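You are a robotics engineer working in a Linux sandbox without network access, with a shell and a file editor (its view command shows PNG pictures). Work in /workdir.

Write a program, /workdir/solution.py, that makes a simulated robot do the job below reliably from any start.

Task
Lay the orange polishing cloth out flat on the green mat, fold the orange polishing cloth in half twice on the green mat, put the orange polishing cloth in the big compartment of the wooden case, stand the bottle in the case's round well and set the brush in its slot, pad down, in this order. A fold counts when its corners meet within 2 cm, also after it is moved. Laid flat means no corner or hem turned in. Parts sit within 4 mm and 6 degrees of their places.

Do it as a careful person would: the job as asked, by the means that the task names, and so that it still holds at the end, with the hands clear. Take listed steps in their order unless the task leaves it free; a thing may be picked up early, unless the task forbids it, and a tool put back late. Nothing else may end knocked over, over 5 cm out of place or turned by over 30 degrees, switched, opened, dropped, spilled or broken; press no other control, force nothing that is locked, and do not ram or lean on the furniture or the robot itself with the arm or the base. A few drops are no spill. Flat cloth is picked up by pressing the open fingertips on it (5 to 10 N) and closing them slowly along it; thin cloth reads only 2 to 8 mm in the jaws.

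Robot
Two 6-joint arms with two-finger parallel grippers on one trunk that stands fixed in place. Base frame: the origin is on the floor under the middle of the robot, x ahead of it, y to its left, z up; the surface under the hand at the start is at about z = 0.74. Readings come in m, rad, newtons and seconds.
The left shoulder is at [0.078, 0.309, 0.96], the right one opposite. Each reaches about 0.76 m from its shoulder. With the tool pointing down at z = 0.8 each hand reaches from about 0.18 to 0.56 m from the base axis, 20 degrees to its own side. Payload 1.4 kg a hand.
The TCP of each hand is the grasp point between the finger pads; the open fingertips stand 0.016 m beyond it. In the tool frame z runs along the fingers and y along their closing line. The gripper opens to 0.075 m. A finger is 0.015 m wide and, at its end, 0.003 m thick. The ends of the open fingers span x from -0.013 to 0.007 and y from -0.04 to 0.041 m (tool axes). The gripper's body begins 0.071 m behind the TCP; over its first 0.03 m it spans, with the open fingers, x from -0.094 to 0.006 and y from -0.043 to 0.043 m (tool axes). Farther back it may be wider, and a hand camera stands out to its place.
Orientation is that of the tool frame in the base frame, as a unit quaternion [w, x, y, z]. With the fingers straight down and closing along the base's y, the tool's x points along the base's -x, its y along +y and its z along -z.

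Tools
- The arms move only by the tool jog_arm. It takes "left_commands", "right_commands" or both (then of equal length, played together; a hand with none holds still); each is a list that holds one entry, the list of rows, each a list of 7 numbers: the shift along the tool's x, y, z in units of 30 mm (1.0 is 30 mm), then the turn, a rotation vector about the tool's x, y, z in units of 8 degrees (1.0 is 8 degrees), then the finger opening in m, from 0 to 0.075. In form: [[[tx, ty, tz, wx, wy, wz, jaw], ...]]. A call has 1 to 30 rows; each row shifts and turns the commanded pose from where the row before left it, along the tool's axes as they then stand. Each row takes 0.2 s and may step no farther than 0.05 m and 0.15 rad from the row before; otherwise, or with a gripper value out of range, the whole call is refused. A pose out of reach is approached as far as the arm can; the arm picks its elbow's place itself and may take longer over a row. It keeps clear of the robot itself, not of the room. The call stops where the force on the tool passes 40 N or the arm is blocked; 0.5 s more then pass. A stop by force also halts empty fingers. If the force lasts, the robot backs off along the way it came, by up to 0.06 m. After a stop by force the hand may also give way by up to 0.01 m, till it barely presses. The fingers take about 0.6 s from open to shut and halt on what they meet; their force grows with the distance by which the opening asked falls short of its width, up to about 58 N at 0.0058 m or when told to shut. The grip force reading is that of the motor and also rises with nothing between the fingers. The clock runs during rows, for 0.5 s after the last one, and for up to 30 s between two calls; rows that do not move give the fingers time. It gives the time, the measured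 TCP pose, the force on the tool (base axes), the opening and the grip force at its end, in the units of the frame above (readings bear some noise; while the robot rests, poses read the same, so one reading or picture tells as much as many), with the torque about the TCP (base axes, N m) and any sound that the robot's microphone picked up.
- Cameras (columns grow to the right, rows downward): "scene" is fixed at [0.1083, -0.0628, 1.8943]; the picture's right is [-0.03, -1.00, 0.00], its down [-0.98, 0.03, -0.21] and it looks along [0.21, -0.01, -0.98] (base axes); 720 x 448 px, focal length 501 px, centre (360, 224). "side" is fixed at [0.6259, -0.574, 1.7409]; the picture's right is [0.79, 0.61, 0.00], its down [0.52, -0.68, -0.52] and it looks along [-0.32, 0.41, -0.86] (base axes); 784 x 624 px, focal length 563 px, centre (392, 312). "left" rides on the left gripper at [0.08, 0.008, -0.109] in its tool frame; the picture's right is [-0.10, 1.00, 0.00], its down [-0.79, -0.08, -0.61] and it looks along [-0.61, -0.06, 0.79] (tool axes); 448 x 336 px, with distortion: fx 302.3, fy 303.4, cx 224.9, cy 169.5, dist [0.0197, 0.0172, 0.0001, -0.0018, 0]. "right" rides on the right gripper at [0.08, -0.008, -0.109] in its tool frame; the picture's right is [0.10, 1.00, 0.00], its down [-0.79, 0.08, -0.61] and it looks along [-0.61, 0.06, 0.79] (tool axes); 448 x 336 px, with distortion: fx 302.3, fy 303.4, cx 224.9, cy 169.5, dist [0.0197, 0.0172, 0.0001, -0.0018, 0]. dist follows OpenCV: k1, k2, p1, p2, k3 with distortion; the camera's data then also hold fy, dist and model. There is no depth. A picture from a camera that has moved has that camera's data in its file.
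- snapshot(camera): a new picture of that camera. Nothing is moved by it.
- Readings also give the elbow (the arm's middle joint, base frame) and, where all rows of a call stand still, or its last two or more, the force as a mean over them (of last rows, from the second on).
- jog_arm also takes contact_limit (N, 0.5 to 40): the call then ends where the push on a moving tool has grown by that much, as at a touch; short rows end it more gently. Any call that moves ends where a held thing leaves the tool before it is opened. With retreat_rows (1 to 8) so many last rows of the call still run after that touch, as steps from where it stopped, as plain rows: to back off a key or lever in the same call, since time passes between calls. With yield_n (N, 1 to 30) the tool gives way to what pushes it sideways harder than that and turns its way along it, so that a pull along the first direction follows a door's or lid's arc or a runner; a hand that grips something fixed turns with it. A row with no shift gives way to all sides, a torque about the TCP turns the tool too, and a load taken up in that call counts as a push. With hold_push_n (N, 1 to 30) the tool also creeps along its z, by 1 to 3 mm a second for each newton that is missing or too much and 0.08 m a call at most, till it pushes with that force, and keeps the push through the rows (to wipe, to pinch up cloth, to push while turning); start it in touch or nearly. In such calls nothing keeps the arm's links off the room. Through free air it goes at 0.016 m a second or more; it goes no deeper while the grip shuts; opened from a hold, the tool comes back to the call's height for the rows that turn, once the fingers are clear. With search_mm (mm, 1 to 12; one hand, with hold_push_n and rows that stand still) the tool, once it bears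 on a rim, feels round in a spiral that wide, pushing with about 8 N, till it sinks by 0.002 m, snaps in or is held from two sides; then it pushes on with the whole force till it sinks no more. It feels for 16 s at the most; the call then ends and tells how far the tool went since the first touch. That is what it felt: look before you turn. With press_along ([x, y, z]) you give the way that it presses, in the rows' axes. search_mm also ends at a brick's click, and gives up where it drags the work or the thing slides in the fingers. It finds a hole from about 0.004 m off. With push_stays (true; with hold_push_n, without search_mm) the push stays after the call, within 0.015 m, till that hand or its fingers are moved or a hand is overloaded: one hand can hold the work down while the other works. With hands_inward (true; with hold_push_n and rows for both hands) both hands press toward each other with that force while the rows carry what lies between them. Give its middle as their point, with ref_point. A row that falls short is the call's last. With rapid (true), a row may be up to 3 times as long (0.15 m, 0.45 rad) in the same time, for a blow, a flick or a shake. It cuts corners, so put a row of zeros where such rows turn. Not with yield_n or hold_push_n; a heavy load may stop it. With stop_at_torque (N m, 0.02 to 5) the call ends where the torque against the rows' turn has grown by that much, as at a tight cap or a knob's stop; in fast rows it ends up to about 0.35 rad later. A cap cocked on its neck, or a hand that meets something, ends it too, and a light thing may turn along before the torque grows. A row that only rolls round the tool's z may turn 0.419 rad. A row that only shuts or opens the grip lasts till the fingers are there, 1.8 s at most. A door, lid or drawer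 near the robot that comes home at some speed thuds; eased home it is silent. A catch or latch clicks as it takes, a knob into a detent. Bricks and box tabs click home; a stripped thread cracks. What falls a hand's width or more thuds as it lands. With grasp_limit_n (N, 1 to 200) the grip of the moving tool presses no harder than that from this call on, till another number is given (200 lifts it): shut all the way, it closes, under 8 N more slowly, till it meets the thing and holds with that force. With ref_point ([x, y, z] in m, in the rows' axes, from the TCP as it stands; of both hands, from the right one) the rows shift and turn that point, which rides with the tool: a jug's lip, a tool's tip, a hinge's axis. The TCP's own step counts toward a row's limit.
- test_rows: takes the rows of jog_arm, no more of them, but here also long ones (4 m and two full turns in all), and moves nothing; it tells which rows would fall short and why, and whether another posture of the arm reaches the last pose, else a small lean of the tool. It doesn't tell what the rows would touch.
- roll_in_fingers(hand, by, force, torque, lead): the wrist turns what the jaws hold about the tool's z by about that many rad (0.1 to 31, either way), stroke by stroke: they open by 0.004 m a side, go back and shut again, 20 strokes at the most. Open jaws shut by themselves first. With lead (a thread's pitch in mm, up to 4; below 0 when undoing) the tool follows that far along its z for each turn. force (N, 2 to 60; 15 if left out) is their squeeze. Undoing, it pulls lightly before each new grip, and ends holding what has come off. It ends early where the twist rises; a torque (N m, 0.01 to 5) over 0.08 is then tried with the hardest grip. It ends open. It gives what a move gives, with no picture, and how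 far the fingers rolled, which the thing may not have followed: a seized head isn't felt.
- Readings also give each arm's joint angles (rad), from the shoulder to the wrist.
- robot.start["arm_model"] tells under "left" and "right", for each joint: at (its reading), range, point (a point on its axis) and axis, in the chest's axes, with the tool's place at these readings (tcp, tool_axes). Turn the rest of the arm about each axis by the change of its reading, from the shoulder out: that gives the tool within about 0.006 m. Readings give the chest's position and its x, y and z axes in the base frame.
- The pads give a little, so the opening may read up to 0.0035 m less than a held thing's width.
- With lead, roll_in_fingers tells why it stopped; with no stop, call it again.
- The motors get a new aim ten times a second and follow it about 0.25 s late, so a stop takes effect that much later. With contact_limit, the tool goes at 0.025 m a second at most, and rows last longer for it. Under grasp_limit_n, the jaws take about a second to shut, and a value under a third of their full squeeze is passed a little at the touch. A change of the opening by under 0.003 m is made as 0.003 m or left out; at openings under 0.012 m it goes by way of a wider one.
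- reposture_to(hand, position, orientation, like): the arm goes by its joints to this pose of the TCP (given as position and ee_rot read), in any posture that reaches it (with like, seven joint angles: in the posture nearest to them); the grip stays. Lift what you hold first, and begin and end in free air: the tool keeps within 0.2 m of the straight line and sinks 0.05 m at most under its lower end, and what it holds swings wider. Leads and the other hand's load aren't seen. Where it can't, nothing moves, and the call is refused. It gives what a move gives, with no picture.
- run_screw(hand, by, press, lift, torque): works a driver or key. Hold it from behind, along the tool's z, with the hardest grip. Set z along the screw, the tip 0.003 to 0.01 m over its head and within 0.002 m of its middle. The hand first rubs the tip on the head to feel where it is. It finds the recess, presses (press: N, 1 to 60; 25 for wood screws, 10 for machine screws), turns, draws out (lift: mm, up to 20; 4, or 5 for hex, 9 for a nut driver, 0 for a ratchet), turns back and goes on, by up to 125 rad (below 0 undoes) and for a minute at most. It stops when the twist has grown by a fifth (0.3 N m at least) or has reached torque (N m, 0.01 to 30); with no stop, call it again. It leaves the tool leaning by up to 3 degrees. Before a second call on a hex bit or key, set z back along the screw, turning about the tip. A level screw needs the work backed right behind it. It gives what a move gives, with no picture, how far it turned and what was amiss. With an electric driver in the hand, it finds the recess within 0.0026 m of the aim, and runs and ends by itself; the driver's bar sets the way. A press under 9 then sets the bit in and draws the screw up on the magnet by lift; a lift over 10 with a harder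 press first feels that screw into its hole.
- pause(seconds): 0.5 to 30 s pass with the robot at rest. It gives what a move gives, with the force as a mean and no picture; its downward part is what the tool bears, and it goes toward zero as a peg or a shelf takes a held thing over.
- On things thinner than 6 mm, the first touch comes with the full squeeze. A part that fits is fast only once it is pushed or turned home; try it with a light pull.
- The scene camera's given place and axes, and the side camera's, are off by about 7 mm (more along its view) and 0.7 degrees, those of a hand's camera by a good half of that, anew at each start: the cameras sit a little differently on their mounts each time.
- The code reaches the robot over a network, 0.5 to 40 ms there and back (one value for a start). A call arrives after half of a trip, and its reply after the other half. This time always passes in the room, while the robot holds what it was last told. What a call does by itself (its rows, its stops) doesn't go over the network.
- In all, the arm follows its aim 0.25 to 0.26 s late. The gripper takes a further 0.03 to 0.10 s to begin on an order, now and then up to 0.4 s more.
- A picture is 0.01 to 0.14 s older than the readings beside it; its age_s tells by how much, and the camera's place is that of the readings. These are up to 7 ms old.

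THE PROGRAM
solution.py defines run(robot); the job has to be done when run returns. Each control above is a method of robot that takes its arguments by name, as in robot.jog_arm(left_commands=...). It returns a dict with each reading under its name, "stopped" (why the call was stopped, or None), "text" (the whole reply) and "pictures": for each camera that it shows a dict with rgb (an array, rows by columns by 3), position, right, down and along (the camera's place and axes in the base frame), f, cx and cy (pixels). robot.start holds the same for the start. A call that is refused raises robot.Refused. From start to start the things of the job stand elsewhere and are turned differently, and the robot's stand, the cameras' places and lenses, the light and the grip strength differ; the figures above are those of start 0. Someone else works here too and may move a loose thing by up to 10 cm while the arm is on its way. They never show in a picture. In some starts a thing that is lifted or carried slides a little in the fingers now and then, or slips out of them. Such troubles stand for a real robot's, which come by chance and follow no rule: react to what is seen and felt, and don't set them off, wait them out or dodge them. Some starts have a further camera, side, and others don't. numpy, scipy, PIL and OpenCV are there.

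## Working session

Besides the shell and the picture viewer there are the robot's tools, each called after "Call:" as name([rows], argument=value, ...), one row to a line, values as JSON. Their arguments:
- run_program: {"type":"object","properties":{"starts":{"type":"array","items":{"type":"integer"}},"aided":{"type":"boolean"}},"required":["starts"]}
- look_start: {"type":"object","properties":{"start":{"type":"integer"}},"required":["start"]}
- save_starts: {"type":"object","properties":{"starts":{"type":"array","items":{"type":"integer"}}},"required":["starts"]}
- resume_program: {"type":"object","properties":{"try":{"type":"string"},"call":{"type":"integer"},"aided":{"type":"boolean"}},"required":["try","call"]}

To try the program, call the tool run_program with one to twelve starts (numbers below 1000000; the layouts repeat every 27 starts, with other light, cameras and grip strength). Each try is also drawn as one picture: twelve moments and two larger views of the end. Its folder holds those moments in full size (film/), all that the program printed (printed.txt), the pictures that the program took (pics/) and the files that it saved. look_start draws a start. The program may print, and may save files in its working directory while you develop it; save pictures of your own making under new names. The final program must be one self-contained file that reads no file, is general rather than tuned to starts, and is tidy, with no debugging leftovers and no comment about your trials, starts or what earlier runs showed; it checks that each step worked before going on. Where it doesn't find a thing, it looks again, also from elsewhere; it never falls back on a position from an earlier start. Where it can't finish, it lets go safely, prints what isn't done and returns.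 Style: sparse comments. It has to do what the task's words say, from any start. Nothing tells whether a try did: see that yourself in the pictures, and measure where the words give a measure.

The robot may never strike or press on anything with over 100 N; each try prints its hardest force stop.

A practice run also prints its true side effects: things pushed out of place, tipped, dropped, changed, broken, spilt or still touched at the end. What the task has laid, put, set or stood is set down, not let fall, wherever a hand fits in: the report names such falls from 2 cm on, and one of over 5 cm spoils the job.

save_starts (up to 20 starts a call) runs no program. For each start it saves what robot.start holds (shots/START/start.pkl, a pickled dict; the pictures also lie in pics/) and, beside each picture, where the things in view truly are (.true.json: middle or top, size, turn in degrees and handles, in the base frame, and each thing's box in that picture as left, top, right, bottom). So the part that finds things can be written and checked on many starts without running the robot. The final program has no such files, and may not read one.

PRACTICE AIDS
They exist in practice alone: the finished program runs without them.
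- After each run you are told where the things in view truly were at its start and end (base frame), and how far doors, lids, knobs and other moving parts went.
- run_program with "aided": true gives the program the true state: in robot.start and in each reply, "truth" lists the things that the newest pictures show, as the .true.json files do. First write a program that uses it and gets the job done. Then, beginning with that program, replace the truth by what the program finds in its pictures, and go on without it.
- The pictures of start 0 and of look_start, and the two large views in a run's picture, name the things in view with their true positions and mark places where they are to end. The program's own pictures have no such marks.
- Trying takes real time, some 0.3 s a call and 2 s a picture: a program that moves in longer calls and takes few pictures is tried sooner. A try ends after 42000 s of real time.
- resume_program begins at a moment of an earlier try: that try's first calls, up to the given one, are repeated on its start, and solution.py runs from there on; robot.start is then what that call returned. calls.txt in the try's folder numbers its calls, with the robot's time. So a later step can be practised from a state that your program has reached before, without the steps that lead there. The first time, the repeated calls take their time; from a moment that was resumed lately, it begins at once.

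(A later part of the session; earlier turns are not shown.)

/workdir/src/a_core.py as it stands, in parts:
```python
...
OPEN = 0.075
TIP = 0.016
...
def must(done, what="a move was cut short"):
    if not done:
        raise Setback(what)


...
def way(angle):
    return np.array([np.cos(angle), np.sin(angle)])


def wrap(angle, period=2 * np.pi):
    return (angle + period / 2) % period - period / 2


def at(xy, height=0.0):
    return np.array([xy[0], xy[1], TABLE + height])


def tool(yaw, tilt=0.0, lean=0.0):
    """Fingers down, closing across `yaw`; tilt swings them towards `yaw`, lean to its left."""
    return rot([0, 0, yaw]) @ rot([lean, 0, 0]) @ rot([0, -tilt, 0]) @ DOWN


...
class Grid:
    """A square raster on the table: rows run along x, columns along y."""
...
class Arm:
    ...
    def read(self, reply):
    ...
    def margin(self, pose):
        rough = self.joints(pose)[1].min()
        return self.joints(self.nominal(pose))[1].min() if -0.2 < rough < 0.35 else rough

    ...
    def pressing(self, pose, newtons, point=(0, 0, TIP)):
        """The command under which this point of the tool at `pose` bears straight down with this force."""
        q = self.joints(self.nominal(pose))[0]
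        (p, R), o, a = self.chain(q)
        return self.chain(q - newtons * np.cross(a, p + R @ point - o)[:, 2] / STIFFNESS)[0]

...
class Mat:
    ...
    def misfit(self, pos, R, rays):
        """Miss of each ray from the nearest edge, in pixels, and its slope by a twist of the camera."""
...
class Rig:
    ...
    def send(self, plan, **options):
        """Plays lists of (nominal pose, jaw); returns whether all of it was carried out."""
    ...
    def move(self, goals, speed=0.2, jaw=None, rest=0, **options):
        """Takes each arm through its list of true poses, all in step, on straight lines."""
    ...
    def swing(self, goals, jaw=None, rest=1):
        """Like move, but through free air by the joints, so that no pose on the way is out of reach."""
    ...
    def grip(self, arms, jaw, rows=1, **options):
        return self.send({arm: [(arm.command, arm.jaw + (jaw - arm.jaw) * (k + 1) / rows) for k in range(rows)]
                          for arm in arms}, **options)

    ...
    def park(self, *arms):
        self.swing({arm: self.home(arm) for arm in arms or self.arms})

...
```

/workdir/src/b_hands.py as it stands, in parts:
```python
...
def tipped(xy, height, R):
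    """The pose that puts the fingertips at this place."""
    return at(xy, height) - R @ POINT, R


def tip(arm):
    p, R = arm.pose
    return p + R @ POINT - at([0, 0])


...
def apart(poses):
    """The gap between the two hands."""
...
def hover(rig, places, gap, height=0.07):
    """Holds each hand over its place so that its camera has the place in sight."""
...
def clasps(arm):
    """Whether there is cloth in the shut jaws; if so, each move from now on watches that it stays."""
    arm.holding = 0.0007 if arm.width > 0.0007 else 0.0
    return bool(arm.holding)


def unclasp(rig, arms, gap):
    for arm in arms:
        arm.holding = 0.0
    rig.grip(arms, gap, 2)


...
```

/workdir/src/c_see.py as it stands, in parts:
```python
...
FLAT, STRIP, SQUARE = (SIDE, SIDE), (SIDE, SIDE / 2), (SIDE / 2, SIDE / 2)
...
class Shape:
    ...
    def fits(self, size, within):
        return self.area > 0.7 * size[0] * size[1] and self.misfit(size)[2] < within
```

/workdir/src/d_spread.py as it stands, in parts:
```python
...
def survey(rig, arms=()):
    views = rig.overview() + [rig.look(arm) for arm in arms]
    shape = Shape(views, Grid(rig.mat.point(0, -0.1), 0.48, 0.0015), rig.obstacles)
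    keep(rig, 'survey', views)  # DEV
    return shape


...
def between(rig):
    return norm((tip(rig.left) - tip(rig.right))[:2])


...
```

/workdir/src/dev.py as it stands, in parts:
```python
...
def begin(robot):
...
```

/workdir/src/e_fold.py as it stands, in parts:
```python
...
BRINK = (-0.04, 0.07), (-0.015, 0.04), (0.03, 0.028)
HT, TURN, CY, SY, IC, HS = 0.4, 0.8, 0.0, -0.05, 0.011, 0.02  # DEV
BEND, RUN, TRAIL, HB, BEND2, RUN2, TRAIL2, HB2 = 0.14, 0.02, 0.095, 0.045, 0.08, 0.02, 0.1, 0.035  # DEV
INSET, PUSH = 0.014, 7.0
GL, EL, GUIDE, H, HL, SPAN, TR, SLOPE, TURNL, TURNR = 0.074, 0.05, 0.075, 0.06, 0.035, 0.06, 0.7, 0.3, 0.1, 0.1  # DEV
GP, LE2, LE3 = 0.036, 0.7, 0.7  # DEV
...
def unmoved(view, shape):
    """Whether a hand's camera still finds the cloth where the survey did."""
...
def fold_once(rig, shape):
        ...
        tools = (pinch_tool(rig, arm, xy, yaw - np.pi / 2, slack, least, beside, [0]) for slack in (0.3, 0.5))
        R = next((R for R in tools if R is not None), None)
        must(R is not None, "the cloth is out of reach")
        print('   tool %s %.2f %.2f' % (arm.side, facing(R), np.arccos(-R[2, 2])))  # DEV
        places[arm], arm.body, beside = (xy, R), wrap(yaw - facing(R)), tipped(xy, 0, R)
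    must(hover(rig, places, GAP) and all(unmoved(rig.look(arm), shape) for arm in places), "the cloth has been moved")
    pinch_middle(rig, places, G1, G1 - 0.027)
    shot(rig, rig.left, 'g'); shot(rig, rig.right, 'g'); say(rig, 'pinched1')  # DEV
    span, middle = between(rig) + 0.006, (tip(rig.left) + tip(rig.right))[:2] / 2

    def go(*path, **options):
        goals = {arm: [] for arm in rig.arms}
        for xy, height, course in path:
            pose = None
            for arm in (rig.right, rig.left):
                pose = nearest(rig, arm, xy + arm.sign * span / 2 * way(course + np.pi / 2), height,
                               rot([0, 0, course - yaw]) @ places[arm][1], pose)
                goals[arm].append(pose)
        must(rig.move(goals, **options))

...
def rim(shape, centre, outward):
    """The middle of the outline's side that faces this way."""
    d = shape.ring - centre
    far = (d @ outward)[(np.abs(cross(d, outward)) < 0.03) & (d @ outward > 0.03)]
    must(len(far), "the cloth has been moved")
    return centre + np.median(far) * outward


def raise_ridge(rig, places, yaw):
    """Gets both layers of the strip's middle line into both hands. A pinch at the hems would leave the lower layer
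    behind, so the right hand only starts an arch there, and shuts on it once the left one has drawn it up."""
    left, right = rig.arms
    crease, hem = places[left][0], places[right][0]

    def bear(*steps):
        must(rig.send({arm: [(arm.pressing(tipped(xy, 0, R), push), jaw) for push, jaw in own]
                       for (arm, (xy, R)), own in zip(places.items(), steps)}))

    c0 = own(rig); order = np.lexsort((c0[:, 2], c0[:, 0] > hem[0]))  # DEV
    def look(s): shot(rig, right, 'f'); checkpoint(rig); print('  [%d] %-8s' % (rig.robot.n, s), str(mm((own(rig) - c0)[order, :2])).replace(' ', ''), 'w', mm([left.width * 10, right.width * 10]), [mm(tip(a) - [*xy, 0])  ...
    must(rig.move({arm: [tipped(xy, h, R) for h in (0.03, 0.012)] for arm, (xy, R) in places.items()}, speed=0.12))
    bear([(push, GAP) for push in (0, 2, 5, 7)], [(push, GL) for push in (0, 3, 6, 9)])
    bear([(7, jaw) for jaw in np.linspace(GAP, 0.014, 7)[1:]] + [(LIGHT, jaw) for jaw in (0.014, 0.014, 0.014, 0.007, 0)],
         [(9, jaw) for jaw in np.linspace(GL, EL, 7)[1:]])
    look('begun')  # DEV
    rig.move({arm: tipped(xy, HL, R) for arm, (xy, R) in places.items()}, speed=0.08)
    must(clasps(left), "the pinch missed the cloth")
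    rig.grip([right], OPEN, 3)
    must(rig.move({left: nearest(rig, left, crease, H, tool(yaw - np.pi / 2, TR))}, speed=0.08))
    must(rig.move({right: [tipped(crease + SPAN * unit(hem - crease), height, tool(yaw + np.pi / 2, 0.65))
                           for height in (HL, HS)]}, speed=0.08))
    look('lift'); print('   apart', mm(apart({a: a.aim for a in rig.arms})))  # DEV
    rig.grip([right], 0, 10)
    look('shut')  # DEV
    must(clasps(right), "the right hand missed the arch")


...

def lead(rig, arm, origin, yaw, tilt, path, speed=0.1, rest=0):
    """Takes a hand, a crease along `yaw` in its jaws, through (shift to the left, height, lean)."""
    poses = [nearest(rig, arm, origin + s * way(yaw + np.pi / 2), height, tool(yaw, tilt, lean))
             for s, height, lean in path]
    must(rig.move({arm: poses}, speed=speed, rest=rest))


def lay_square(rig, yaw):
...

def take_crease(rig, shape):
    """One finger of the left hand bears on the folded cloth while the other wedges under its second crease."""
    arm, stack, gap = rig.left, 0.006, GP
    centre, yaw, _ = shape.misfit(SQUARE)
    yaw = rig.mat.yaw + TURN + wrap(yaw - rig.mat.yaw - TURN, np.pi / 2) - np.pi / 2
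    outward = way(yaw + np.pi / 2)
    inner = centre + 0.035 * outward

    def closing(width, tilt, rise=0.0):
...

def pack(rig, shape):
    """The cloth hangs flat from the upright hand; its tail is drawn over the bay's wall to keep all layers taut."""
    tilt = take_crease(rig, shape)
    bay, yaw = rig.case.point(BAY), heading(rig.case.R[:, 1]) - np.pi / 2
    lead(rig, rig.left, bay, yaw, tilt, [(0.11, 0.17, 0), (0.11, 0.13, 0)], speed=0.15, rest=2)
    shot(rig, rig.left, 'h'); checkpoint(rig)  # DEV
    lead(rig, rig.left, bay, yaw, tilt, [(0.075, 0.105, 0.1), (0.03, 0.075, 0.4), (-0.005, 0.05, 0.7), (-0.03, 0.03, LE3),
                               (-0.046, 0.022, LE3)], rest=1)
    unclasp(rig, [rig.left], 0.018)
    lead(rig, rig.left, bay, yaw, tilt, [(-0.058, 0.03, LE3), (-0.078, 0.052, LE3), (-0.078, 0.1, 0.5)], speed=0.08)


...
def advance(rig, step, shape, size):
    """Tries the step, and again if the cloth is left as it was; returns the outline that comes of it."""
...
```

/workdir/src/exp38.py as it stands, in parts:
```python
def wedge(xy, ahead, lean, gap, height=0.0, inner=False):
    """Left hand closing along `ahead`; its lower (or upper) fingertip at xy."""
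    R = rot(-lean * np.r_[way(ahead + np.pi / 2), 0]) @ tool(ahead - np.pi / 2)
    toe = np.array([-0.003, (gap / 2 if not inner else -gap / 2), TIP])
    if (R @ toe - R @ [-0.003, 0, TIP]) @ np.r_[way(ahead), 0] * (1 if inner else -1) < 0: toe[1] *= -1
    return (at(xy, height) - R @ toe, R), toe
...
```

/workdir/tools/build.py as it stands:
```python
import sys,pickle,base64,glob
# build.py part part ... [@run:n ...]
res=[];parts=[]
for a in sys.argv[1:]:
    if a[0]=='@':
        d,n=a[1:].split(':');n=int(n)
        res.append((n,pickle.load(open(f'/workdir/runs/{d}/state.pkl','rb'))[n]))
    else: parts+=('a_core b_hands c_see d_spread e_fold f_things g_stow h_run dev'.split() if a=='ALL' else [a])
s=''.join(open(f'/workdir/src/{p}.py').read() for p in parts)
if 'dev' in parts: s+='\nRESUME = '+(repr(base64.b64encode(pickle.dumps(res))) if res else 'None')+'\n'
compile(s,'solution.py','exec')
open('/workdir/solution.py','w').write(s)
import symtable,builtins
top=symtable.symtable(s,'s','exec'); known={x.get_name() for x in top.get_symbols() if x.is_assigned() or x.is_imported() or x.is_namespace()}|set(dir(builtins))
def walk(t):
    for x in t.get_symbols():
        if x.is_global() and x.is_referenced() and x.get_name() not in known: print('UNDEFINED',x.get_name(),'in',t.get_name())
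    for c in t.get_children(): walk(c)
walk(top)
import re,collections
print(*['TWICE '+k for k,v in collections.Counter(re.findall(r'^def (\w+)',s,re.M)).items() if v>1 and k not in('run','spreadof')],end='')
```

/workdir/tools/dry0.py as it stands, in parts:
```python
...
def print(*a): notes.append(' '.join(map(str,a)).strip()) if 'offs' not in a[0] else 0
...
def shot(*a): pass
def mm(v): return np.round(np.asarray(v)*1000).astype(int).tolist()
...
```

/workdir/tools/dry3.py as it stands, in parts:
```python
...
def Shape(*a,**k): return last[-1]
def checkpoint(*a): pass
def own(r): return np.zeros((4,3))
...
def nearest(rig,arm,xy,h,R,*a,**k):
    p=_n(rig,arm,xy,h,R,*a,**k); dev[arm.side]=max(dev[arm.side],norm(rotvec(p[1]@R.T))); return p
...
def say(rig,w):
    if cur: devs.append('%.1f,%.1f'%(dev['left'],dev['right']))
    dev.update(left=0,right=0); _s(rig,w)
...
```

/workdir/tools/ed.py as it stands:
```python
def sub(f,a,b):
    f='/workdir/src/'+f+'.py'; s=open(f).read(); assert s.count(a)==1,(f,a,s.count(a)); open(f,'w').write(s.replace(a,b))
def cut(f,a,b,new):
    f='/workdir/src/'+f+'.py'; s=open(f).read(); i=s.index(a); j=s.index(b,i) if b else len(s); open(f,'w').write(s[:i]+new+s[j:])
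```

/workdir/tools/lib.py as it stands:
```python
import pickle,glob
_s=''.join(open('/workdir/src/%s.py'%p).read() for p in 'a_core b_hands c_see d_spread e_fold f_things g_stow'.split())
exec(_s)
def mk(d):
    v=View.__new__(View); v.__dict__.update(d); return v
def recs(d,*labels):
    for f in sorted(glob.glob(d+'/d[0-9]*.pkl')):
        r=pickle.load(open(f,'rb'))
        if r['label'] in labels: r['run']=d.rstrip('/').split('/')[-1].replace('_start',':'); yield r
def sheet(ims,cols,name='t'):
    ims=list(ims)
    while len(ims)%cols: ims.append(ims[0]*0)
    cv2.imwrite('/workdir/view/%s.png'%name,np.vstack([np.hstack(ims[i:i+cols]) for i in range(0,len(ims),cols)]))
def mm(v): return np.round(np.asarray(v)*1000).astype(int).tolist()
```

Call:
resume_program(try="129_start0", call=140, aided=true)

```text
start 0: the program ran to its end; ended at 289 s after 38 calls; force stops 0; side effects: none; picture: runs/130_start0/film.png
truly, at the start (base frame, m): orange polishing cloth middle [0.447, -0.444, 0.756], its own corners [[0.411, -0.342, 0.741], [0.452, -0.416, 0.741], [0.53, -0.51, 0.741], [0.487, -0.414, 0.741]], 26% lying open; green mat top [0.475, -0.155, 0.74], turned -90.0 degrees; big compartment of the wooden case top [0.435, 0.198, 0.75], turned -90.0 degrees; cleaner bottle middle [0.5, 0.435, 0.789], turned -43.0 degrees; record brush middle [0.399, 0.332, 0.76], turned -81.0 degrees; cleaning job tray middle [0.435, 0.21, 0.747], turned -90.0 degrees; wooden case middle [0.435, 0.168, 0.758], turned -90.0 degrees
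truly, at the end (base frame, m): orange polishing cloth middle [0.379, -0.085, 0.746], its own corners [[0.511, -0.124, 0.741], [0.429, -0.133, 0.741], [0.276, -0.13, 0.697], [0.271, -0.122, 0.732]], 38% lying open; green mat top [0.475, -0.155, 0.74], turned -90.0 degrees; big compartment of the wooden case top [0.435, 0.198, 0.75], turned -90.0 degrees; cleaner bottle middle [0.5, 0.435, 0.789], turned -43.0 degrees; record brush middle [0.399, 0.332, 0.76], turned -81.0 degrees; cleaning job tray middle [0.435, 0.21, 0.747], turned -90.0 degrees; wooden case middle [0.435, 0.168, 0.758], turned -90.0 degrees
truly, parts that move: channel one fader slides from 0 (shut) to 70 (open) mm: 0 at the start, 0 to 0 on the way, 0 at the end
```

Call:
resume_program(try="128_start1", call=107, aided=true)

```text
start 1: the program ran to its end; ended at 298 s after 63 calls; force stops 0; side effects: none; picture: runs/131_start1/film.png
truly, at the start (base frame, m): orange polishing cloth middle [0.497, -0.466, 0.757], its own corners [[0.425, -0.378, 0.741], [0.483, -0.442, 0.741], [0.597, -0.46, 0.741], [0.466, -0.53, 0.741]], 27% lying open; green mat top [0.525, -0.155, 0.74], turned -90.0 degrees; big compartment of the wooden case top [0.485, 0.198, 0.75], turned -90.0 degrees; cleaner bottle middle [0.554, 0.421, 0.789], turned 162.0 degrees; record brush middle [0.449, 0.332, 0.76], turned -81.0 degrees; cleaning job tray middle [0.485, 0.21, 0.747], turned -90.0 degrees; wooden case middle [0.485, 0.168, 0.758], turned -90.0 degrees
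truly, at the end (base frame, m): orange polishing cloth middle [0.49, -0.048, 0.748], its own corners [[0.521, -0.124, 0.741], [0.466, -0.14, 0.749], [0.509, -0.131, 0.742], [0.516, -0.109, 0.74]], 30% lying open; green mat top [0.525, -0.155, 0.74], turned -90.0 degrees; big compartment of the wooden case top [0.485, 0.198, 0.75], turned -90.0 degrees; cleaner bottle middle [0.554, 0.421, 0.789], turned 162.0 degrees; record brush middle [0.449, 0.332, 0.76], turned -81.0 degrees; cleaning job tray middle [0.485, 0.21, 0.747], turned -90.0 degrees; wooden case middle [0.485, 0.168, 0.758], turned -90.0 degrees
truly, parts that move: channel one fader slides from 0 (shut) to 70 (open) mm: 0 at the start, 0 to 0 on the way, 0 at the end; channel two fader slides from 0 (shut) to 70 (open) mm: 8 at the start, 8 to 8 on the way, 8 at the end; channel three fader slides from 0 (shut) to 70 (open) mm: 4 at the start, 4 to 4 on the way, 4 at the end; channel four fader slides from 0 (shut) to 70 (open) mm: 0 at the start, 0 to 0 on the way, 0 at the end; channel five fader slides from 0 (shut) to 70 (open) mm: 8 at the start, 8 to 8 on the way, 8 at the end
```

Call:
resume_program(try="128_start8", call=137, aided=true)

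```text
start 8: the program ran to its end; ended at 339 s after 62 calls; force stops 0; side effects: none; picture: runs/132_start8/film.png
truly, at the start (base frame, m): orange polishing cloth middle [0.462, -0.385, 0.754], its own corners [[0.44, -0.281, 0.741], [0.469, -0.356, 0.741], [0.56, -0.476, 0.741], [0.374, -0.395, 0.741]], 35% lying open; green mat top [0.425, -0.055, 0.74], turned -90.0 degrees; big compartment of the wooden case top [0.385, 0.298, 0.75], turned -90.0 degrees; cleaner bottle middle [0.453, 0.543, 0.789], turned -13.0 degrees; record brush middle [0.349, 0.432, 0.76], turned -81.0 degrees; cleaning job tray middle [0.385, 0.31, 0.747], turned -90.0 degrees; wooden case middle [0.385, 0.268, 0.758], turned -90.0 degrees
truly, at the end (base frame, m): orange polishing cloth middle [0.339, -0.06, 0.753], its own corners [[0.379, -0.108, 0.741], [0.315, -0.181, 0.741], [0.299, -0.095, 0.742], [0.361, -0.098, 0.741]], 36% lying open; green mat top [0.425, -0.055, 0.74], turned -90.0 degrees; big compartment of the wooden case top [0.385, 0.298, 0.75], turned -90.0 degrees; cleaner bottle middle [0.453, 0.543, 0.789], turned -13.0 degrees; record brush middle [0.349, 0.432, 0.76], turned -81.0 degrees; cleaning job tray middle [0.385, 0.31, 0.747], turned -90.0 degrees; wooden case middle [0.385, 0.268, 0.758], turned -90.0 degrees; channel one fader middle [0.384, -0.697, 0.789], slid to 0.0 (shut 0.0, open 0.07); channel two fader middle [0.381, -0.728, 0.789], slid to 0.008 (shut 0.0, open 0.07); channel three fader middle [0.366, -0.755, 0.789], slid to 0.004 (shut 0.0, open 0.07); channel four fader middle [0.351, -0.781, 0.789], slid to 0.0 (shut 0.0, open 0.07); channel five fader middle [0.347, -0.812, 0.789], slid to 0.008 (shut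 0.0, open 0.07)
truly, parts that move: channel one fader slides from 0 (shut) to 70 (open) mm: 0 at the start, 0 to 0 on the way, 0 at the end; channel two fader slides from 0 (shut) to 70 (open) mm: 8 at the start, 8 to 8 on the way, 8 at the end; channel three fader slides from 0 (shut) to 70 (open) mm: 4 at the start, 4 to 4 on the way, 4 at the end; channel four fader slides from 0 (shut) to 70 (open) mm: 0 at the start, 0 to 0 on the way, 0 at the end; channel five fader slides from 0 (shut) to 70 (open) mm: 8 at the start, 8 to 8 on the way, 8 at the end; channel six fader slides from 0 (shut) to 70 (open) mm: 4 at the start, 4 to 4 on the way, 4 at the end
```

Call:
resume_program(try="128_start5", call=236, aided=true)

```text
start 5: the program ran to its end; ended at 530 s after 80 calls; force stops 0; side effects: none; picture: runs/133_start5/film.png
truly, at the start (base frame, m): orange polishing cloth middle [0.467, -0.252, 0.757], its own corners [[0.46, -0.149, 0.741], [0.478, -0.227, 0.741], [0.525, -0.346, 0.741], [0.504, -0.221, 0.75]], 23% lying open; green mat top [0.475, 0.045, 0.74], turned -90.0 degrees; big compartment of the wooden case top [0.435, 0.398, 0.75], turned -90.0 degrees; cleaner bottle middle [0.495, 0.646, 0.789], turned -20.0 degrees; record brush middle [0.399, 0.532, 0.76], turned -81.0 degrees; cleaning job tray middle [0.435, 0.41, 0.747], turned -90.0 degrees; wooden case middle [0.435, 0.368, 0.758], turned -90.0 degrees
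truly, at the end (base frame, m): orange polishing cloth middle [0.439, 0.397, 0.753], its own corners [[0.501, 0.451, 0.752], [0.491, 0.458, 0.764], [0.495, 0.458, 0.757], [0.498, 0.454, 0.756]], 27% lying open; green mat top [0.475, 0.045, 0.74], turned -90.0 degrees; big compartment of the wooden case top [0.435, 0.396, 0.75], turned -90.0 degrees; cleaner bottle middle [0.495, 0.646, 0.789], turned -20.0 degrees; record brush middle [0.399, 0.532, 0.76], turned -81.0 degrees; wooden case middle [0.435, 0.366, 0.758], turned -90.0 degrees; cleaning job tray middle [0.435, 0.41, 0.747], turned -90.0 degrees; channel one fader middle [0.435, -0.597, 0.789], slid to 0.0 (shut 0.0, open 0.07); channel two fader middle [0.431, -0.628, 0.789], slid to 0.008 (shut 0.0, open 0.07); channel three fader middle [0.416, -0.655, 0.789], slid to 0.004 (shut 0.0, open 0.07); channel four fader middle [0.401, -0.681, 0.789], slid to 0.0 (shut 0.0, open 0.07); channel five fader middle [0.397, -0.712, 0.789], slid to 0.008 (shut 0.0, open 0.07); channel six fader middle [0.382, -0.738, 0.789], slid to 0.004 (shut 0.0, open 0.07); effect fader middle [0.367, -0.764, 0.789], slid to 0.0 (shut 0.0, open 0.07); group fader middle [0.354, -0.796, 0.789], slid to 0.0 (shut 0.0, open 0.07); mixer effect mute button middle [0.385, -0.79, 0.787], slid to -0.0 (shut 0.0, open 0.002)
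truly, parts that move: channel one fader slides from 0 (shut) to 70 (open) mm: 0 at the start, 0 to 0 on the way, 0 at the end; channel two fader slides from 0 (shut) to 70 (open) mm: 8 at the start, 8 to 8 on the way, 8 at the end; channel three fader slides from 0 (shut) to 70 (open) mm: 4 at the start, 4 to 4 on the way, 4 at the end; channel four fader slides from 0 (shut) to 70 (open) mm: 0 at the start, 0 to 0 on the way, 0 at the end; channel five fader slides from 0 (shut) to 70 (open) mm: 8 at the start, 8 to 8 on the way, 8 at the end; channel six fader slides from 0 (shut) to 70 (open) mm: 4 at the start, 4 to 4 on the way, 4 at the end; effect fader slides from 0 (shut) to 70 (open) mm: 0 at the start, 0 to 0 on the way, 0 at the end; group fader slides from 0 (shut) to 70 (open) mm: 0 at the start, 0 to 0 on the way, 0 at the end
```

```bash
cd /workdir; cat > tools/lg.sh <<'EOF'
#!/bin/bash
cd /workdir; for d in $(ls -d runs/* | tail -$1); do echo $d; grep -v "unmoved\|   tool\|apart\|${2:-zzzz}" $d/log.txt | cut -c1-170; done
EOF
chmod +x tools/lg.sh; tools/lg.sh 4 'hang\|pinched'; S=0.4 python3 tools/fp.py f,survey 10 200 130_start0:140:175 131_start1:135:172 132_start8:165:202 133_start5:264:301
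```

```text
runs/130_start0
   ! stopped 153 stopped in row 6 (left hand): the held thing left the tool; the commanded pose is now the measured one
  [155] begun    [[13,-1],[14,3],[-1,5],[-3,10]] w [27, 486] [[-3, 9, 1], [3, -8, 1]]
  [160] lift     [[13,13],[24,7],[-16,25],[-23,23]] w [15, 749] [[-5, 2, 53], [-3, 16, 18]]
  [162] shut     [[37,3],[64,-4],[-32,17],[-49,15]] w [15, 65] [[-5, 2, 53], [-5, 17, 15]]
[165 267s] arch open 0.35 top 70 [[-49,26,2],[91,68,5],[107,74,1],[-75,41,7]] w [296, 65]
[171 279s] down2 open 0.34 top 58 [[33,27,4],[-46,21,1],[-199,26,-44],[-205,34,-9]] w [296, 65]
[178 289s] fold_twice [123, 37, 56] open 0.38 top 34 [[36,31,1],[-46,22,1],[-199,25,-43],[-204,33,-8]] w [266, 247]
   spread 240/240 extents [251, 124] yaw 0.22
runs/131_start1
[130 223s] down1 open 0.42 top 34 [[-129,8,1],[-132,32,2],[124,40,1],[122,38,3]] w [16, 20]
[140 238s] fold_once [74, 7, 71] open 0.50 top 21 [[-131,16,1],[-133,40,1],[123,40,1],[122,40,4]] w [234, 257]
   spread 256/256 extents [256, 127] yaw 0.23
  [147] begun    [[15,7],[13,-2],[-12,5],[-11,6]] w [20, 491] [[4, 6, 2], [1, -5, 0]]
  [152] lift     [[36,1],[17,1],[-22,3],[-32,1]] w [16, 749] [[-1, 0, 54], [0, 24, 20]]
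  [154] shut     [[70,2],[27,2],[-47,-7],[-65,-4]] w [16, 23] [[-1, 0, 54], [-1, 25, 18]]
[157 275s] arch open 0.32 top 73 [[-62,17,8],[-106,43,8],[76,34,1],[57,37,4]] w [296, 23]
[163 288s] down2 open 0.23 top 79 [[-4,33,4],[-59,15,9],[-17,24,2],[-9,46,0]] w [296, 23]
[170 298s] fold_twice [99, 122, 20] open 0.30 top 35 [[-4,31,1],[-59,15,9],[-16,24,2],[-9,46,0]] w [254, 254]
   spread 59/60 extents [163, 131] yaw -0.55
runs/132_start8
[160 271s] down1 open 0.47 top 38 [[-115,-58,1],[-107,-52,1],[149,-37,4],[139,-50,1]] w [15, 19]
[170 286s] fold_once [68, 8, 75] open 0.51 top 17 [[-114,-58,1],[-107,-52,1],[148,-38,4],[140,-45,1]] w [236, 248]
   spread 263/263 extents [263, 125] yaw 0.06
  [177] begun    [[8,19],[5,12],[-5,15],[-2,14]] w [15, 499] [[2, 20, 2], [-2, -14, 0]]
  [182] lift     [[24,16],[5,16],[-20,21],[-6,29]] w [15, 750] [[-1, 0, 59], [5, 6, 25]]
  [184] shut     [[36,10],[6,17],[-30,12],[-6,29]] w [15, 19] [[-1, 0, 59], [3, 6, 23]]
[187 317s] arch open 0.38 top 69 [[-78,-48,2],[-101,-35,6],[142,-9,4],[110,-33,1]] w [295, 19]
[192 329s] down2 open 0.34 top 49 [[-46,-52,1],[-110,-126,1],[-126,-40,2],[-63,-43,1]] w [295, 19]
[199 339s] fold_twice [124, 126, 39] open 0.36 top 44 [[-46,-53,1],[-110,-126,1],[-126,-40,2],[-64,-43,1]] w [251, 251]
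   spread 97/97 extents [210, 139] yaw -0.26
runs/133_start5
[259 434s] down1 open 0.47 top 35 [[-137,-150,1],[116,-134,9],[122,-120,1],[-134,-145,1]] w [17, 17]
[269 448s] fold_once [66, 7, 73] open 0.51 top 17 [[-133,-150,1],[118,-124,13],[124,-113,1],[-130,-146,1]] w [256, 256]
   spread 260/260 extents [262, 129] yaw 0.14
  [276] begun    [[9,20],[7,19],[-9,7],[-11,11]] w [23, 498] [[5, 2, 2], [-1, -9, 0]]
  [281] lift     [[22,20],[20,19],[-32,14],[-32,15]] w [23, 749] [[-1, -2, 55], [2, 12, 23]]
  [283] shut     [[54,5],[52,5],[-53,-5],[-54,1]] w [23, 29] [[-1, -2, 55], [0, 11, 20]]
[286 480s] arch open 0.31 top 74 [[-79,-145,1],[64,-123,13],[71,-118,1],[-78,-141,1]] w [304, 29]
[291 492s] down2 open 0.19 top 67 [[-46,-107,2],[-37,-104,1],[-49,-106,1],[-46,-106,1]] w [304, 29]
[298 502s] fold_twice [92, 121, 4] open 0.27 top 19 [[-46,-107,3],[-37,-105,1],[-49,-106,1],[-46,-107,1]] w [243, 253]
   spread 12/12 extents [130, 130] yaw -0.71
[303 510s] shut tilt 0.10 open 0.26 top 18 [[-41,-104,3],[-33,-103,1],[-45,-104,1],[-42,-104,1]] w [25, 253]
[314 528s] pack None open 0.27 top 24 [[26,406,12],[16,413,24],[20,413,17],[23,409,16]] w [249, 253]
   bay 12/17 7 [140, 133] [73, 70]
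[316 530s] PACKED True 12/17 open 0.27 top 24 [[26,406,12],[16,413,24],[20,413,17],[23,409,16]] w [750, 253]
```

View /workdir/view/t.png

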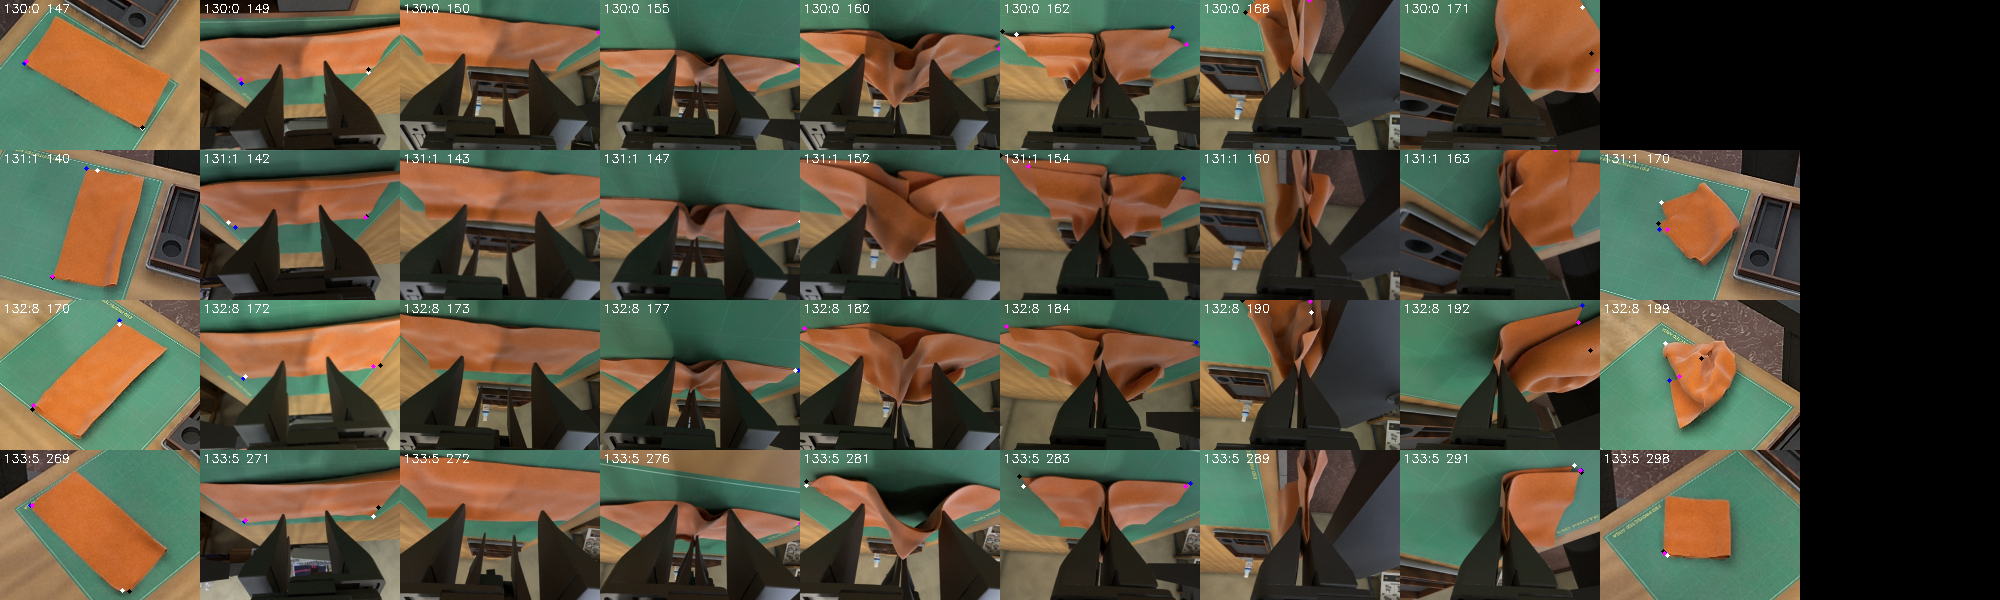

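```bash
cd /workdir && for d in runs/1[12][0-9]_*; do grep -H "begun\|\] shut  " $d/log.txt | sed 's#runs/##; s#/log.txt:##' | cut -c1-130; done | head -60
```

```text
113_start11  [176] begun    [[14,0],[12,0],[-12,-4],[-12,-3]] w [496, 22] [[-2, 1, 1], [0, -2, 2]]
113_start11  [183] shut     [[41,-11],[39,-9],[-40,-16],[-43,-13]] w [26, 22] [[2, -41, 39], [0, -4, 58]]
114_start8  [185] begun    [[14,1],[12,1],[-14,-4],[-11,-2]] w [490, 19] [[-3, 1, 0], [0, 0, 2]]
114_start8  [192] shut     [[63,0],[60,-2],[-53,-16],[-46,-16]] w [25, 19] [[2, -45, 40], [1, 1, 62]]
115_start14  [199] begun    [[14,-2],[16,-4],[-10,-5],[-11,-3]] w [500, 19] [[-3, 2, 0], [1, 1, 2]]
115_start14  [206] shut     [[26,-10],[48,-7],[-52,-14],[-41,-6]] w [22, 19] [[-3, -33, 31], [1, 1, 57]]
116_start17  [149] begun    [[10,1],[11,-3],[-13,0],[-14,-1]] w [497, 23] [[-2, 3, -2], [0, 1, 2]]
116_start17  [156] shut     [[50,2],[53,-2],[-39,-6],[-41,-7]] w [25, 23] [[4, -40, 35], [-1, 0, 56]]
124_start12  [144] begun    [[12,-4],[11,-5],[-13,1],[-13,2]] w [504, 21] [[-2, 4, 0], [4, 2, 2]]
124_start12  [151] shut     [[40,-11],[40,-13],[-35,-11],[-35,-11]] w [78, 21] [[3, -37, 40], [0, 0, 57]]
124_start2  [130] begun    [[14,-2],[12,-2],[-13,-6],[-13,-5]] w [490, 22] [[-4, 0, 1], [0, 5, 4]]
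124_start2  [137] shut     [[56,5],[51,2],[-53,-7],[-51,-9]] w [26, 22] [[1, -37, 38], [-1, 1, 56]]
128_start0  [139] begun    [[12,-2],[12,-2],[-13,-4],[-12,-3]] w [486, 19] [[-3, 1, 0], [2, 1, 3]]
128_start0  [146] shut     [[42,-6],[47,-6],[-36,-17],[-37,-16]] w [27, 19] [[3, -43, 37], [0, -1, 57]]
128_start0  [315] begun    [[13,1],[16,-3],[-13,2],[-14,-6]] w [490, 19] [[-2, 3, 0], [1, 1, 4]]
128_start0  [322] shut     [[31,-11],[52,3],[-25,-14],[-50,-13]] w [19, 15] [[2, -38, 38], [0, 2, 59]]
128_start1  [139] begun    [[15,-2],[14,-4],[-12,0],[-13,0]] w [488, 20] [[0, 5, 0], [4, 0, 2]]
128_start1  [146] shut     [[55,2],[54,-2],[-53,-8],[-57,-5]] w [23, 20] [[3, -36, 37], [-2, -1, 55]]
128_start10  [227] begun    [[15,-1],[13,0],[-12,1],[-13,-4]] w [486, 15] [[-3, 4, 0], [0, 1, 4]]
128_start10  [234] shut     [[45,-1],[36,-4],[-31,-9],[-48,-11]] w [19, 15] [[1, -36, 39], [-2, 1, 57]]
128_start20  [297] begun    [[14,-2],[14,0],[-11,-3],[-11,-4]] w [484, 25] [[-2, 1, 0], [2, 1, 2]]
128_start20  [304] shut     [[41,-5],[42,-2],[-55,-2],[-56,-1]] w [25, 25] [[2, -34, 38], [0, -1, 56]]
128_start3  [168] begun    [[14,0],[13,-1],[-12,-2],[-13,-2]] w [486, 20] [[-5, 5, 0], [3, 0, 2]]
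128_start3  [175] shut     [[47,2],[49,-1],[-43,-10],[-43,-9]] w [28, 20] [[2, -40, 40], [-1, -1, 55]]
128_start5  [267] begun    [[11,-2],[10,-4],[-15,-2],[-15,-2]] w [503, 21] [[-1, -5, 0], [-2, -1, 2]]
128_start5  [274] shut     [[51,-2],[54,-6],[-39,-19],[-39,-19]] w [29, 21] [[7, -48, 41], [-2, -2, 58]]
128_start8  [165] begun    [[10,-2],[11,-3],[-15,-1],[-14,0]] w [490, 22] [[-3, 6, 0], [2, -1, 3]]
128_start8  [172] shut     [[52,-5],[53,-7],[-44,-14],[-43,-12]] w [25, 22] [[4, -40, 43], [2, -1, 61]]
128_start8  [481] begun    [[14,0],[13,1],[-14,0],[-13,-2]] w [484, 15] [[-5, 5, 0], [1, -1, 2]]
128_start8  [488] shut     [[49,-9],[48,-8],[-30,-21],[-27,-23]] w [19, 15] [[1, -38, 42], [-1, 0, 59]]
129_start0  [147] begun    [[13,2],[15,5],[-11,-1],[-12,1]] w [19, 486] [[0, 12, 2], [-1, -7, 2]]
129_start0  [154] shut     [[16,17],[31,14],[-22,12],[-35,12]] w [19, 19] [[0, 1, 57], [-3, 17, 35]]
```

```bash
cd /workdir && grep -h "hang1\|pinched1\|   tool" runs/13[123]_*/log.txt | cut -c1-150; S=0.4 python3 tools/fp.py g,survey 6 300 131_start1:108:141 132_start8:138:171 133_start5:237:270
```

```text
   tool left -1.59 0.45
   tool right -1.59 0.00
[124 208s] pinched1 open 0.86 top 24 [[-118,171,1],[103,154,1],[97,-99,2],[-123,-85,1]] w [20, 20]
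[127 213s] hang1 open 0.10 top 164 [[-234,-28,34],[-232,-43,39],[-228,-288,36],[-237,-282,35]] w [20, 20]
   tool left -1.54 0.35
   tool right -1.39 0.05
[154 254s] pinched1 open 0.87 top 30 [[-125,157,1],[94,158,1],[103,-93,1],[-112,-97,1]] w [19, 19]
[157 260s] hang1 open 0.09 top 167 [[-232,-97,39],[-233,-110,41],[-235,-352,43],[-234,-346,43]] w [19, 19]
   tool left -1.57 0.35
   tool right -1.42 0.00
[253 418s] pinched1 open 0.85 top 25 [[-109,96,1],[-108,-156,11],[107,-156,1],[98,87,20]] w [17, 17]
[256 424s] hang1 open 0.08 top 168 [[-227,-188,37],[-239,-440,47],[-231,-442,43],[-206,-202,44]] w [17, 17]
```

View /workdir/view/t.png

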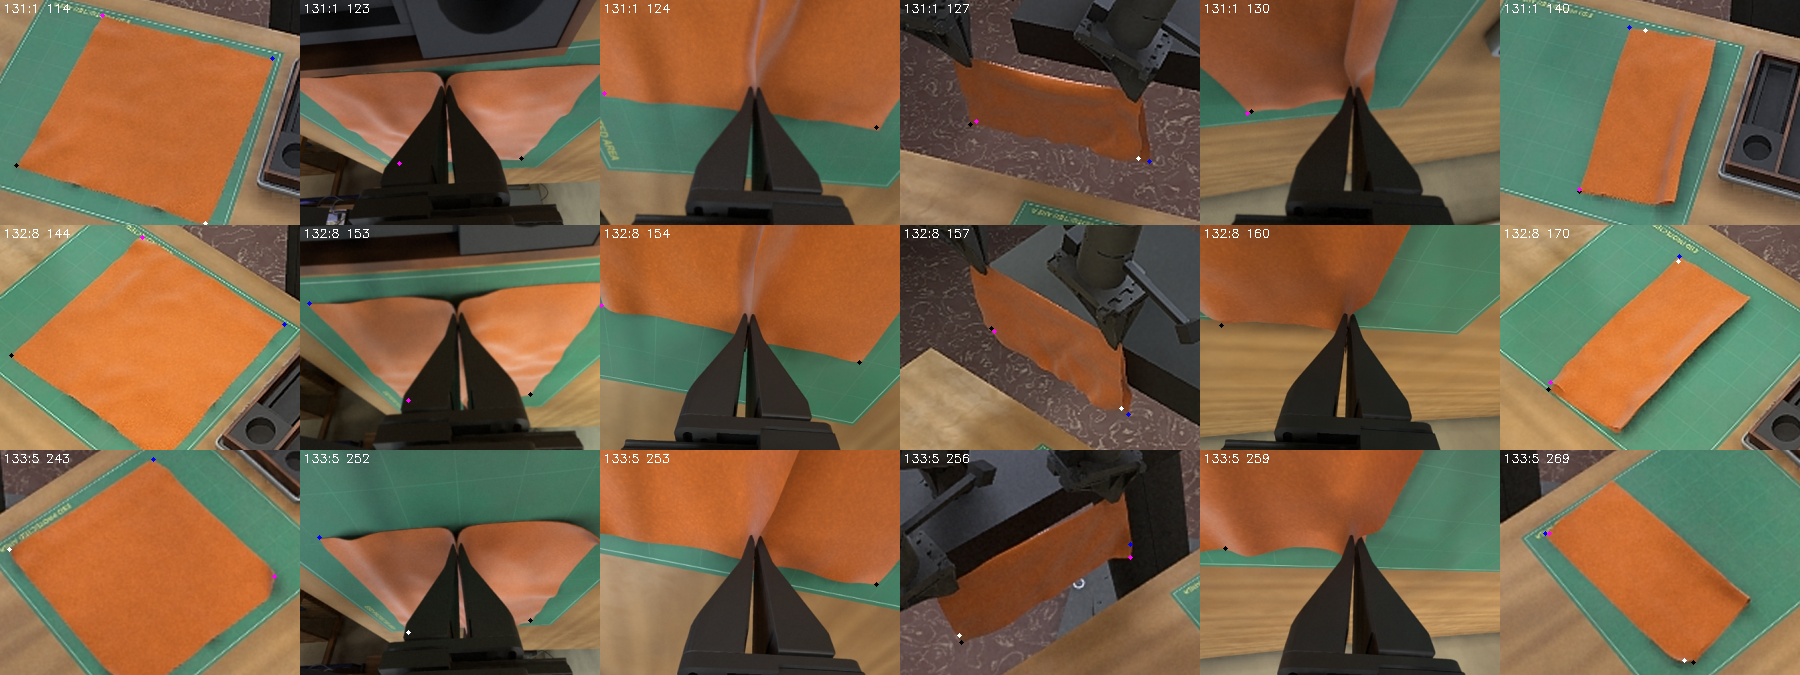

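```bash
cd /workdir && cat > /tmp/e.py <<'EOF'
exec(open('tools/ed.py').read())
E='e_fold'
sub(E,'span, middle = between(rig) + 0.006,','span, middle = between(rig),')
sub(E,'''            pose = None
            for arm in (rig.right, rig.left):
                pose = nearest(rig, arm, xy + arm.sign * span / 2 * way(course + np.pi / 2), height,''','''            pose, half = None, span / 2 + 0.003 * (height < 0.025)
            for arm in (rig.right, rig.left):
                pose = nearest(rig, arm, xy + arm.sign * half * way(course + np.pi / 2), height,''')
cut(E,'def raise_ridge','def lead(','''def wedge(rig, shape, centre, yaw, stack):
    """One finger of the left hand bears on the folded cloth while the other wedges under its crease, which runs along
    `yaw` to the left of the centre. Unlike a pinch, this takes all layers."""
    arm, gap, outward = rig.left, GP, way(yaw + np.pi / 2)
    inner = centre + 0.035 * outward

    def closing(width, tilt, rise=0.0):
        lean = np.arcsin(min(stack / (width + 0.003), 0.55))
        R, toe = tool(yaw, tilt, -lean), np.array([min(0.005, 0.04 * tilt - 0.003), -width / 2, TIP])
        return (at(inner, min(stack, np.sin(lean) * (width + 0.003)) + rise) - R @ toe, R), toe

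    def bearing(width, push):
        pose, toe = closing(width, tilt)
        return arm.pressing(pose, push, toe)

    tilt = max(np.arange(0, 0.65, 0.05), key=lambda t: min(0.12, *(arm.margin(closing(w, t)[0]) for w in (gap, 0.006))))
    must(arm.margin(closing(gap, tilt)[0]) > 0.03, "the cloth is out of reach")
    must(hover(rig, {arm: (inner, tool(yaw, tilt))}, gap))
    view = rig.look(arm)
    must(unmoved(view, shape), "the cloth has been moved")
    inner = rim(Shape([view], Grid(inner, 0.06, 0.0005), height=stack), centre, outward) - (gap - 0.008) * outward
    must(rig.move({arm: [closing(gap, tilt, rise)[0] for rise in (0.04, 0.006)]}, speed=0.1))
    rig.send({arm: [(bearing(gap, push), gap) for push in (0, 2.5, 5, 5)]
              + [(bearing(width, 5), width) for width in np.arange(gap - 0.004, 0.011, -0.004)]
              + [(bearing(0.006, 5), 0)] * 2})
    shot(rig, arm, 'f'); say(rig, 'shut tilt %.2f' % tilt)  # DEV
    must(clasps(arm), "the left hand missed the crease")
    return inner, tilt


def fold_twice(rig, shape):
    """The left hand lifts the middle of the strip's crease and the right one starts an arch at the hems. It then
    shuts on the ridge between the two, lifts it and lays half on half."""
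    left, right = rig.arms
    centre, yaw, _ = shape.misfit(STRIP)
    across, R = way(yaw + np.pi / 2), tool(yaw + np.pi / 2, 0.6)
    hem = rim(shape, centre, -across) + INSET * across
    must(right.margin(tipped(hem, 0, R)) > 0.02, "the cloth is out of reach")
    c0 = own(rig); order = np.lexsort((c0[:, 2], c0[:, 0] > hem[0]))  # DEV
    def look(s): shot(rig, right, 'f'); checkpoint(rig); print('  [%d] %-8s' % (rig.robot.n, s), str(mm((own(rig) - c0)[order, :2])).replace(' ', ''), 'w', mm([left.width * 10, right.width * 10]), [mm(tip(a) - [*xy, 0]) for a, xy in ((left, crease), (right, hem))])  # DEV
    crease, tilt = wedge(rig, shape, centre, yaw, ST1)
    lead(rig, left, crease, yaw, tilt, [(0, 0.015, -0.4), (0, H0, -0.6)], speed=0.08)
    must(rig.swing({right: tipped(hem - 0.01 * across, 0.04, R)}, jaw=GL))
    look('wedged')  # DEV
    hem = rim(Shape([rig.look(right)], Grid(hem, 0.06, 0.0005)), centre, -across) + INSET * across
    must(rig.move({right: [tipped(hem, height, R) for height in (0.03, 0.012)]}, speed=0.12))
    steps = [(push, GL) for push in (0, 3, 6, 9)] + [(9, jaw) for jaw in np.linspace(GL, EL, 7)[1:]]
    must(rig.send({right: [(right.pressing(tipped(hem, 0, R), push), jaw) for push, jaw in steps]}))
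    look('begun')  # DEV
    rig.move({right: tipped(hem, HL, R)}, speed=0.08)
    rig.grip([right], OPEN, 3)
    lead(rig, left, crease, yaw, tilt, [(0, H, -0.6)], speed=0.08)
    must(rig.move({right: [tipped(centre, height, R) for height in (HL, HS)]}, speed=0.08))
    look('lift'); print('   apart', mm(apart({a: a.aim for a in rig.arms})))  # DEV
    rig.grip([right], 0, 10)
    look('shut')  # DEV
    must(clasps(right), "the right hand missed the ridge")
    unclasp(rig, [left], 0.03)
    lead(rig, left, crease, yaw, tilt, [(0.03, H + 0.03, -0.6), (0.06, H + 0.07, -0.5)])
    rig.park(left)
    say(rig, 'arch')  # DEV
    lay_square(rig, yaw)


''')
cut(E,'def take_crease','    bay, yaw = rig.case','''def pack(rig, shape):
    """The cloth hangs flat from the upright hand; its tail is drawn over the bay's wall to keep all layers taut."""
    centre, yaw, _ = shape.misfit(SQUARE)
    yaw = rig.mat.yaw + TURN + wrap(yaw - rig.mat.yaw - TURN, np.pi / 2) - np.pi / 2
    crease, tilt = wedge(rig, shape, centre, yaw, 0.006)
    lead(rig, rig.left, crease, yaw, tilt, [(-0.005, 0.03, -0.3), (-0.03, 0.08, 0), (-0.06, 0.125, 0), (-0.06, 0.17, 0)])
''')
sub(E,'''IC, HS = 0.4, 0.8, 0.0, -0.05, 0.011, 0.02''','''ST1, H0, HS = 0.4, 0.8, 0.0, -0.05, 0.003, 0.03, 0.028''')
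EOF
python3 /tmp/e.py; python3 tools/dry3.py | cut -c1-200
cat > src/exp60.py <<'EOF'
def main(robot):
    global LIMIT
    LIMIT = 3000
    rig = begin(robot)
    shape = survey(rig)
    if shape.fits(FLAT, 0.02):
        shape = advance(rig, fold_once, shape, FLAT)
    if shape.fits(STRIP, 0.02):
        shape = advance(rig, fold_twice, shape, STRIP)
EOF
python3 tools/build.py ALL exp60 @129_start0:140 @131_start1:140 @132_start8:170 @133_start5:269
```

```text
(0.425, -0.105) pi 0.0,0.0 ha 0.0,0.0 do 0.2,0.4! e1 0.2,0.5! sh 0.0,0.0 ar 0.0,0.0 ha 0.0,0.0 do 0.0,0.5 e2 0.0,0.6 sh 0.0,0.0 pk 0.1,0.0 []
(0.425, -0.055) pi 0.0,0.0 ha 0.0,0.0 do 0.1,0.4! e1 0.1,0.5! sh 0.0,0.0 ar 0.0,0.0 ha 0.0,0.0 do 0.0,0.5 e2 0.0,0.6 sh 0.0,0.0 pk 0.1,0.0 []
(0.425, -0.005) pi 0.0,0.0 ha 0.0,0.0 do 0.1,0.4! e1 0.1,0.5! sh 0.0,0.0 ar 0.0,0.0 ha 0.0,0.0 do 0.0,0.5 e2 0.0,0.6 sh 0.0,0.0 pk 0.1,0.0 []
(0.475, -0.155) pi 0.0,0.0 ha 0.0,0.0 do 0.2,0.4 e1 0.1,0.5 sh 0.0,0.0 ar 0.0,0.0 ha 0.0,0.0 do 0.0,0.6 e2 0.0,0.7 sh 0.0,0.0 pk 0.0,0.0 []
(0.475, -0.105) pi 0.0,0.0 ha 0.0,0.0 do 0.1,0.5 e1 0.1,0.5 sh 0.0,0.0 ar 0.0,0.0 ha 0.0,0.0 do 0.0,0.6 e2 0.0,0.7 sh 0.0,0.0 pk 0.0,0.0 []
(0.475, -0.055) pi 0.0,0.0 ha 0.0,0.0 do 0.1,0.5 e1 0.1,0.6 sh 0.0,0.0 ar 0.0,0.0 ha 0.0,0.0 do 0.0,0.6 e2 0.0,0.7 sh 0.0,0.0 pk 0.0,0.0 []
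(0.475, -0.005) pi 0.0,0.0 ha 0.0,0.0 do 0.1,0.5 e1 0.1,0.6 sh 0.0,0.0 ar 0.0,0.0 ha 0.0,0.0 do 0.0,0.6 e2 0.0,0.7 sh 0.0,0.0 pk 0.0,0.0 []
(0.475, 0.045) pi 0.0,0.0 ha 0.0,0.0 do 0.1,0.5 e1 0.1,0.6 sh 0.0,0.0 ar 0.0,0.0 ha 0.0,0.0 do 0.0,0.7 e2 0.0,0.8 sh 0.0,0.0 pk 0.0,0.0 []
(0.525, -0.155) pi 0.0,0.0 ha 0.1,0.0 do 0.3,0.5 e1 0.0,0.6 sh 0.0,0.0 ar 0.0,0.0 ha 0.0,0.0 do 0.0,0.7 e2 0.0,0.9 sh 0.0,0.0! pk 0.0,0.0! []
(0.525, -0.105) pi 0.0,0.0 ha 0.1,0.0 do 0.3,0.6 e1 0.1,0.7 sh 0.0,0.0 ar 0.0,0.0 ha 0.0,0.1 do 0.0,0.8 e2 0.0,0.9 sh 0.0,0.0! pk 0.0,0.0! []
(0.525, -0.055) pi 0.0,0.0 ha 0.0,0.0 do 0.3,0.7 e1 0.0,0.7 sh 0.0,0.0 ar 0.0,0.0 ha 0.0,0.1 do 0.0,0.8 e2 0.0,0.9 sh 0.0,0.0 pk 0.0,0.0 []
(0.525, -0.005) pi 0.0,0.0 ha 0.0,0.0 do 0.3,0.7 e1 0.0,0.7 sh 0.0,0.0 ar 0.0,0.0 ha 0.0,0.1 do 0.0,0.8 e2 0.0,0.9 sh 0.0,0.0 pk 0.0,0.0 []
(0.575, -0.055) pi 0.0,0.0 ha 0.1,0.1 do 0.3,0.9 e1 0.1,0.9 sh 0.0,0.0 ar 0.0,0.0 0.02R ha 0.0,0.2 0.06R do 0.0,1.0 e2 0.0,1.1 sh 0.0,0.0! pk 0.0,0.0 []
```

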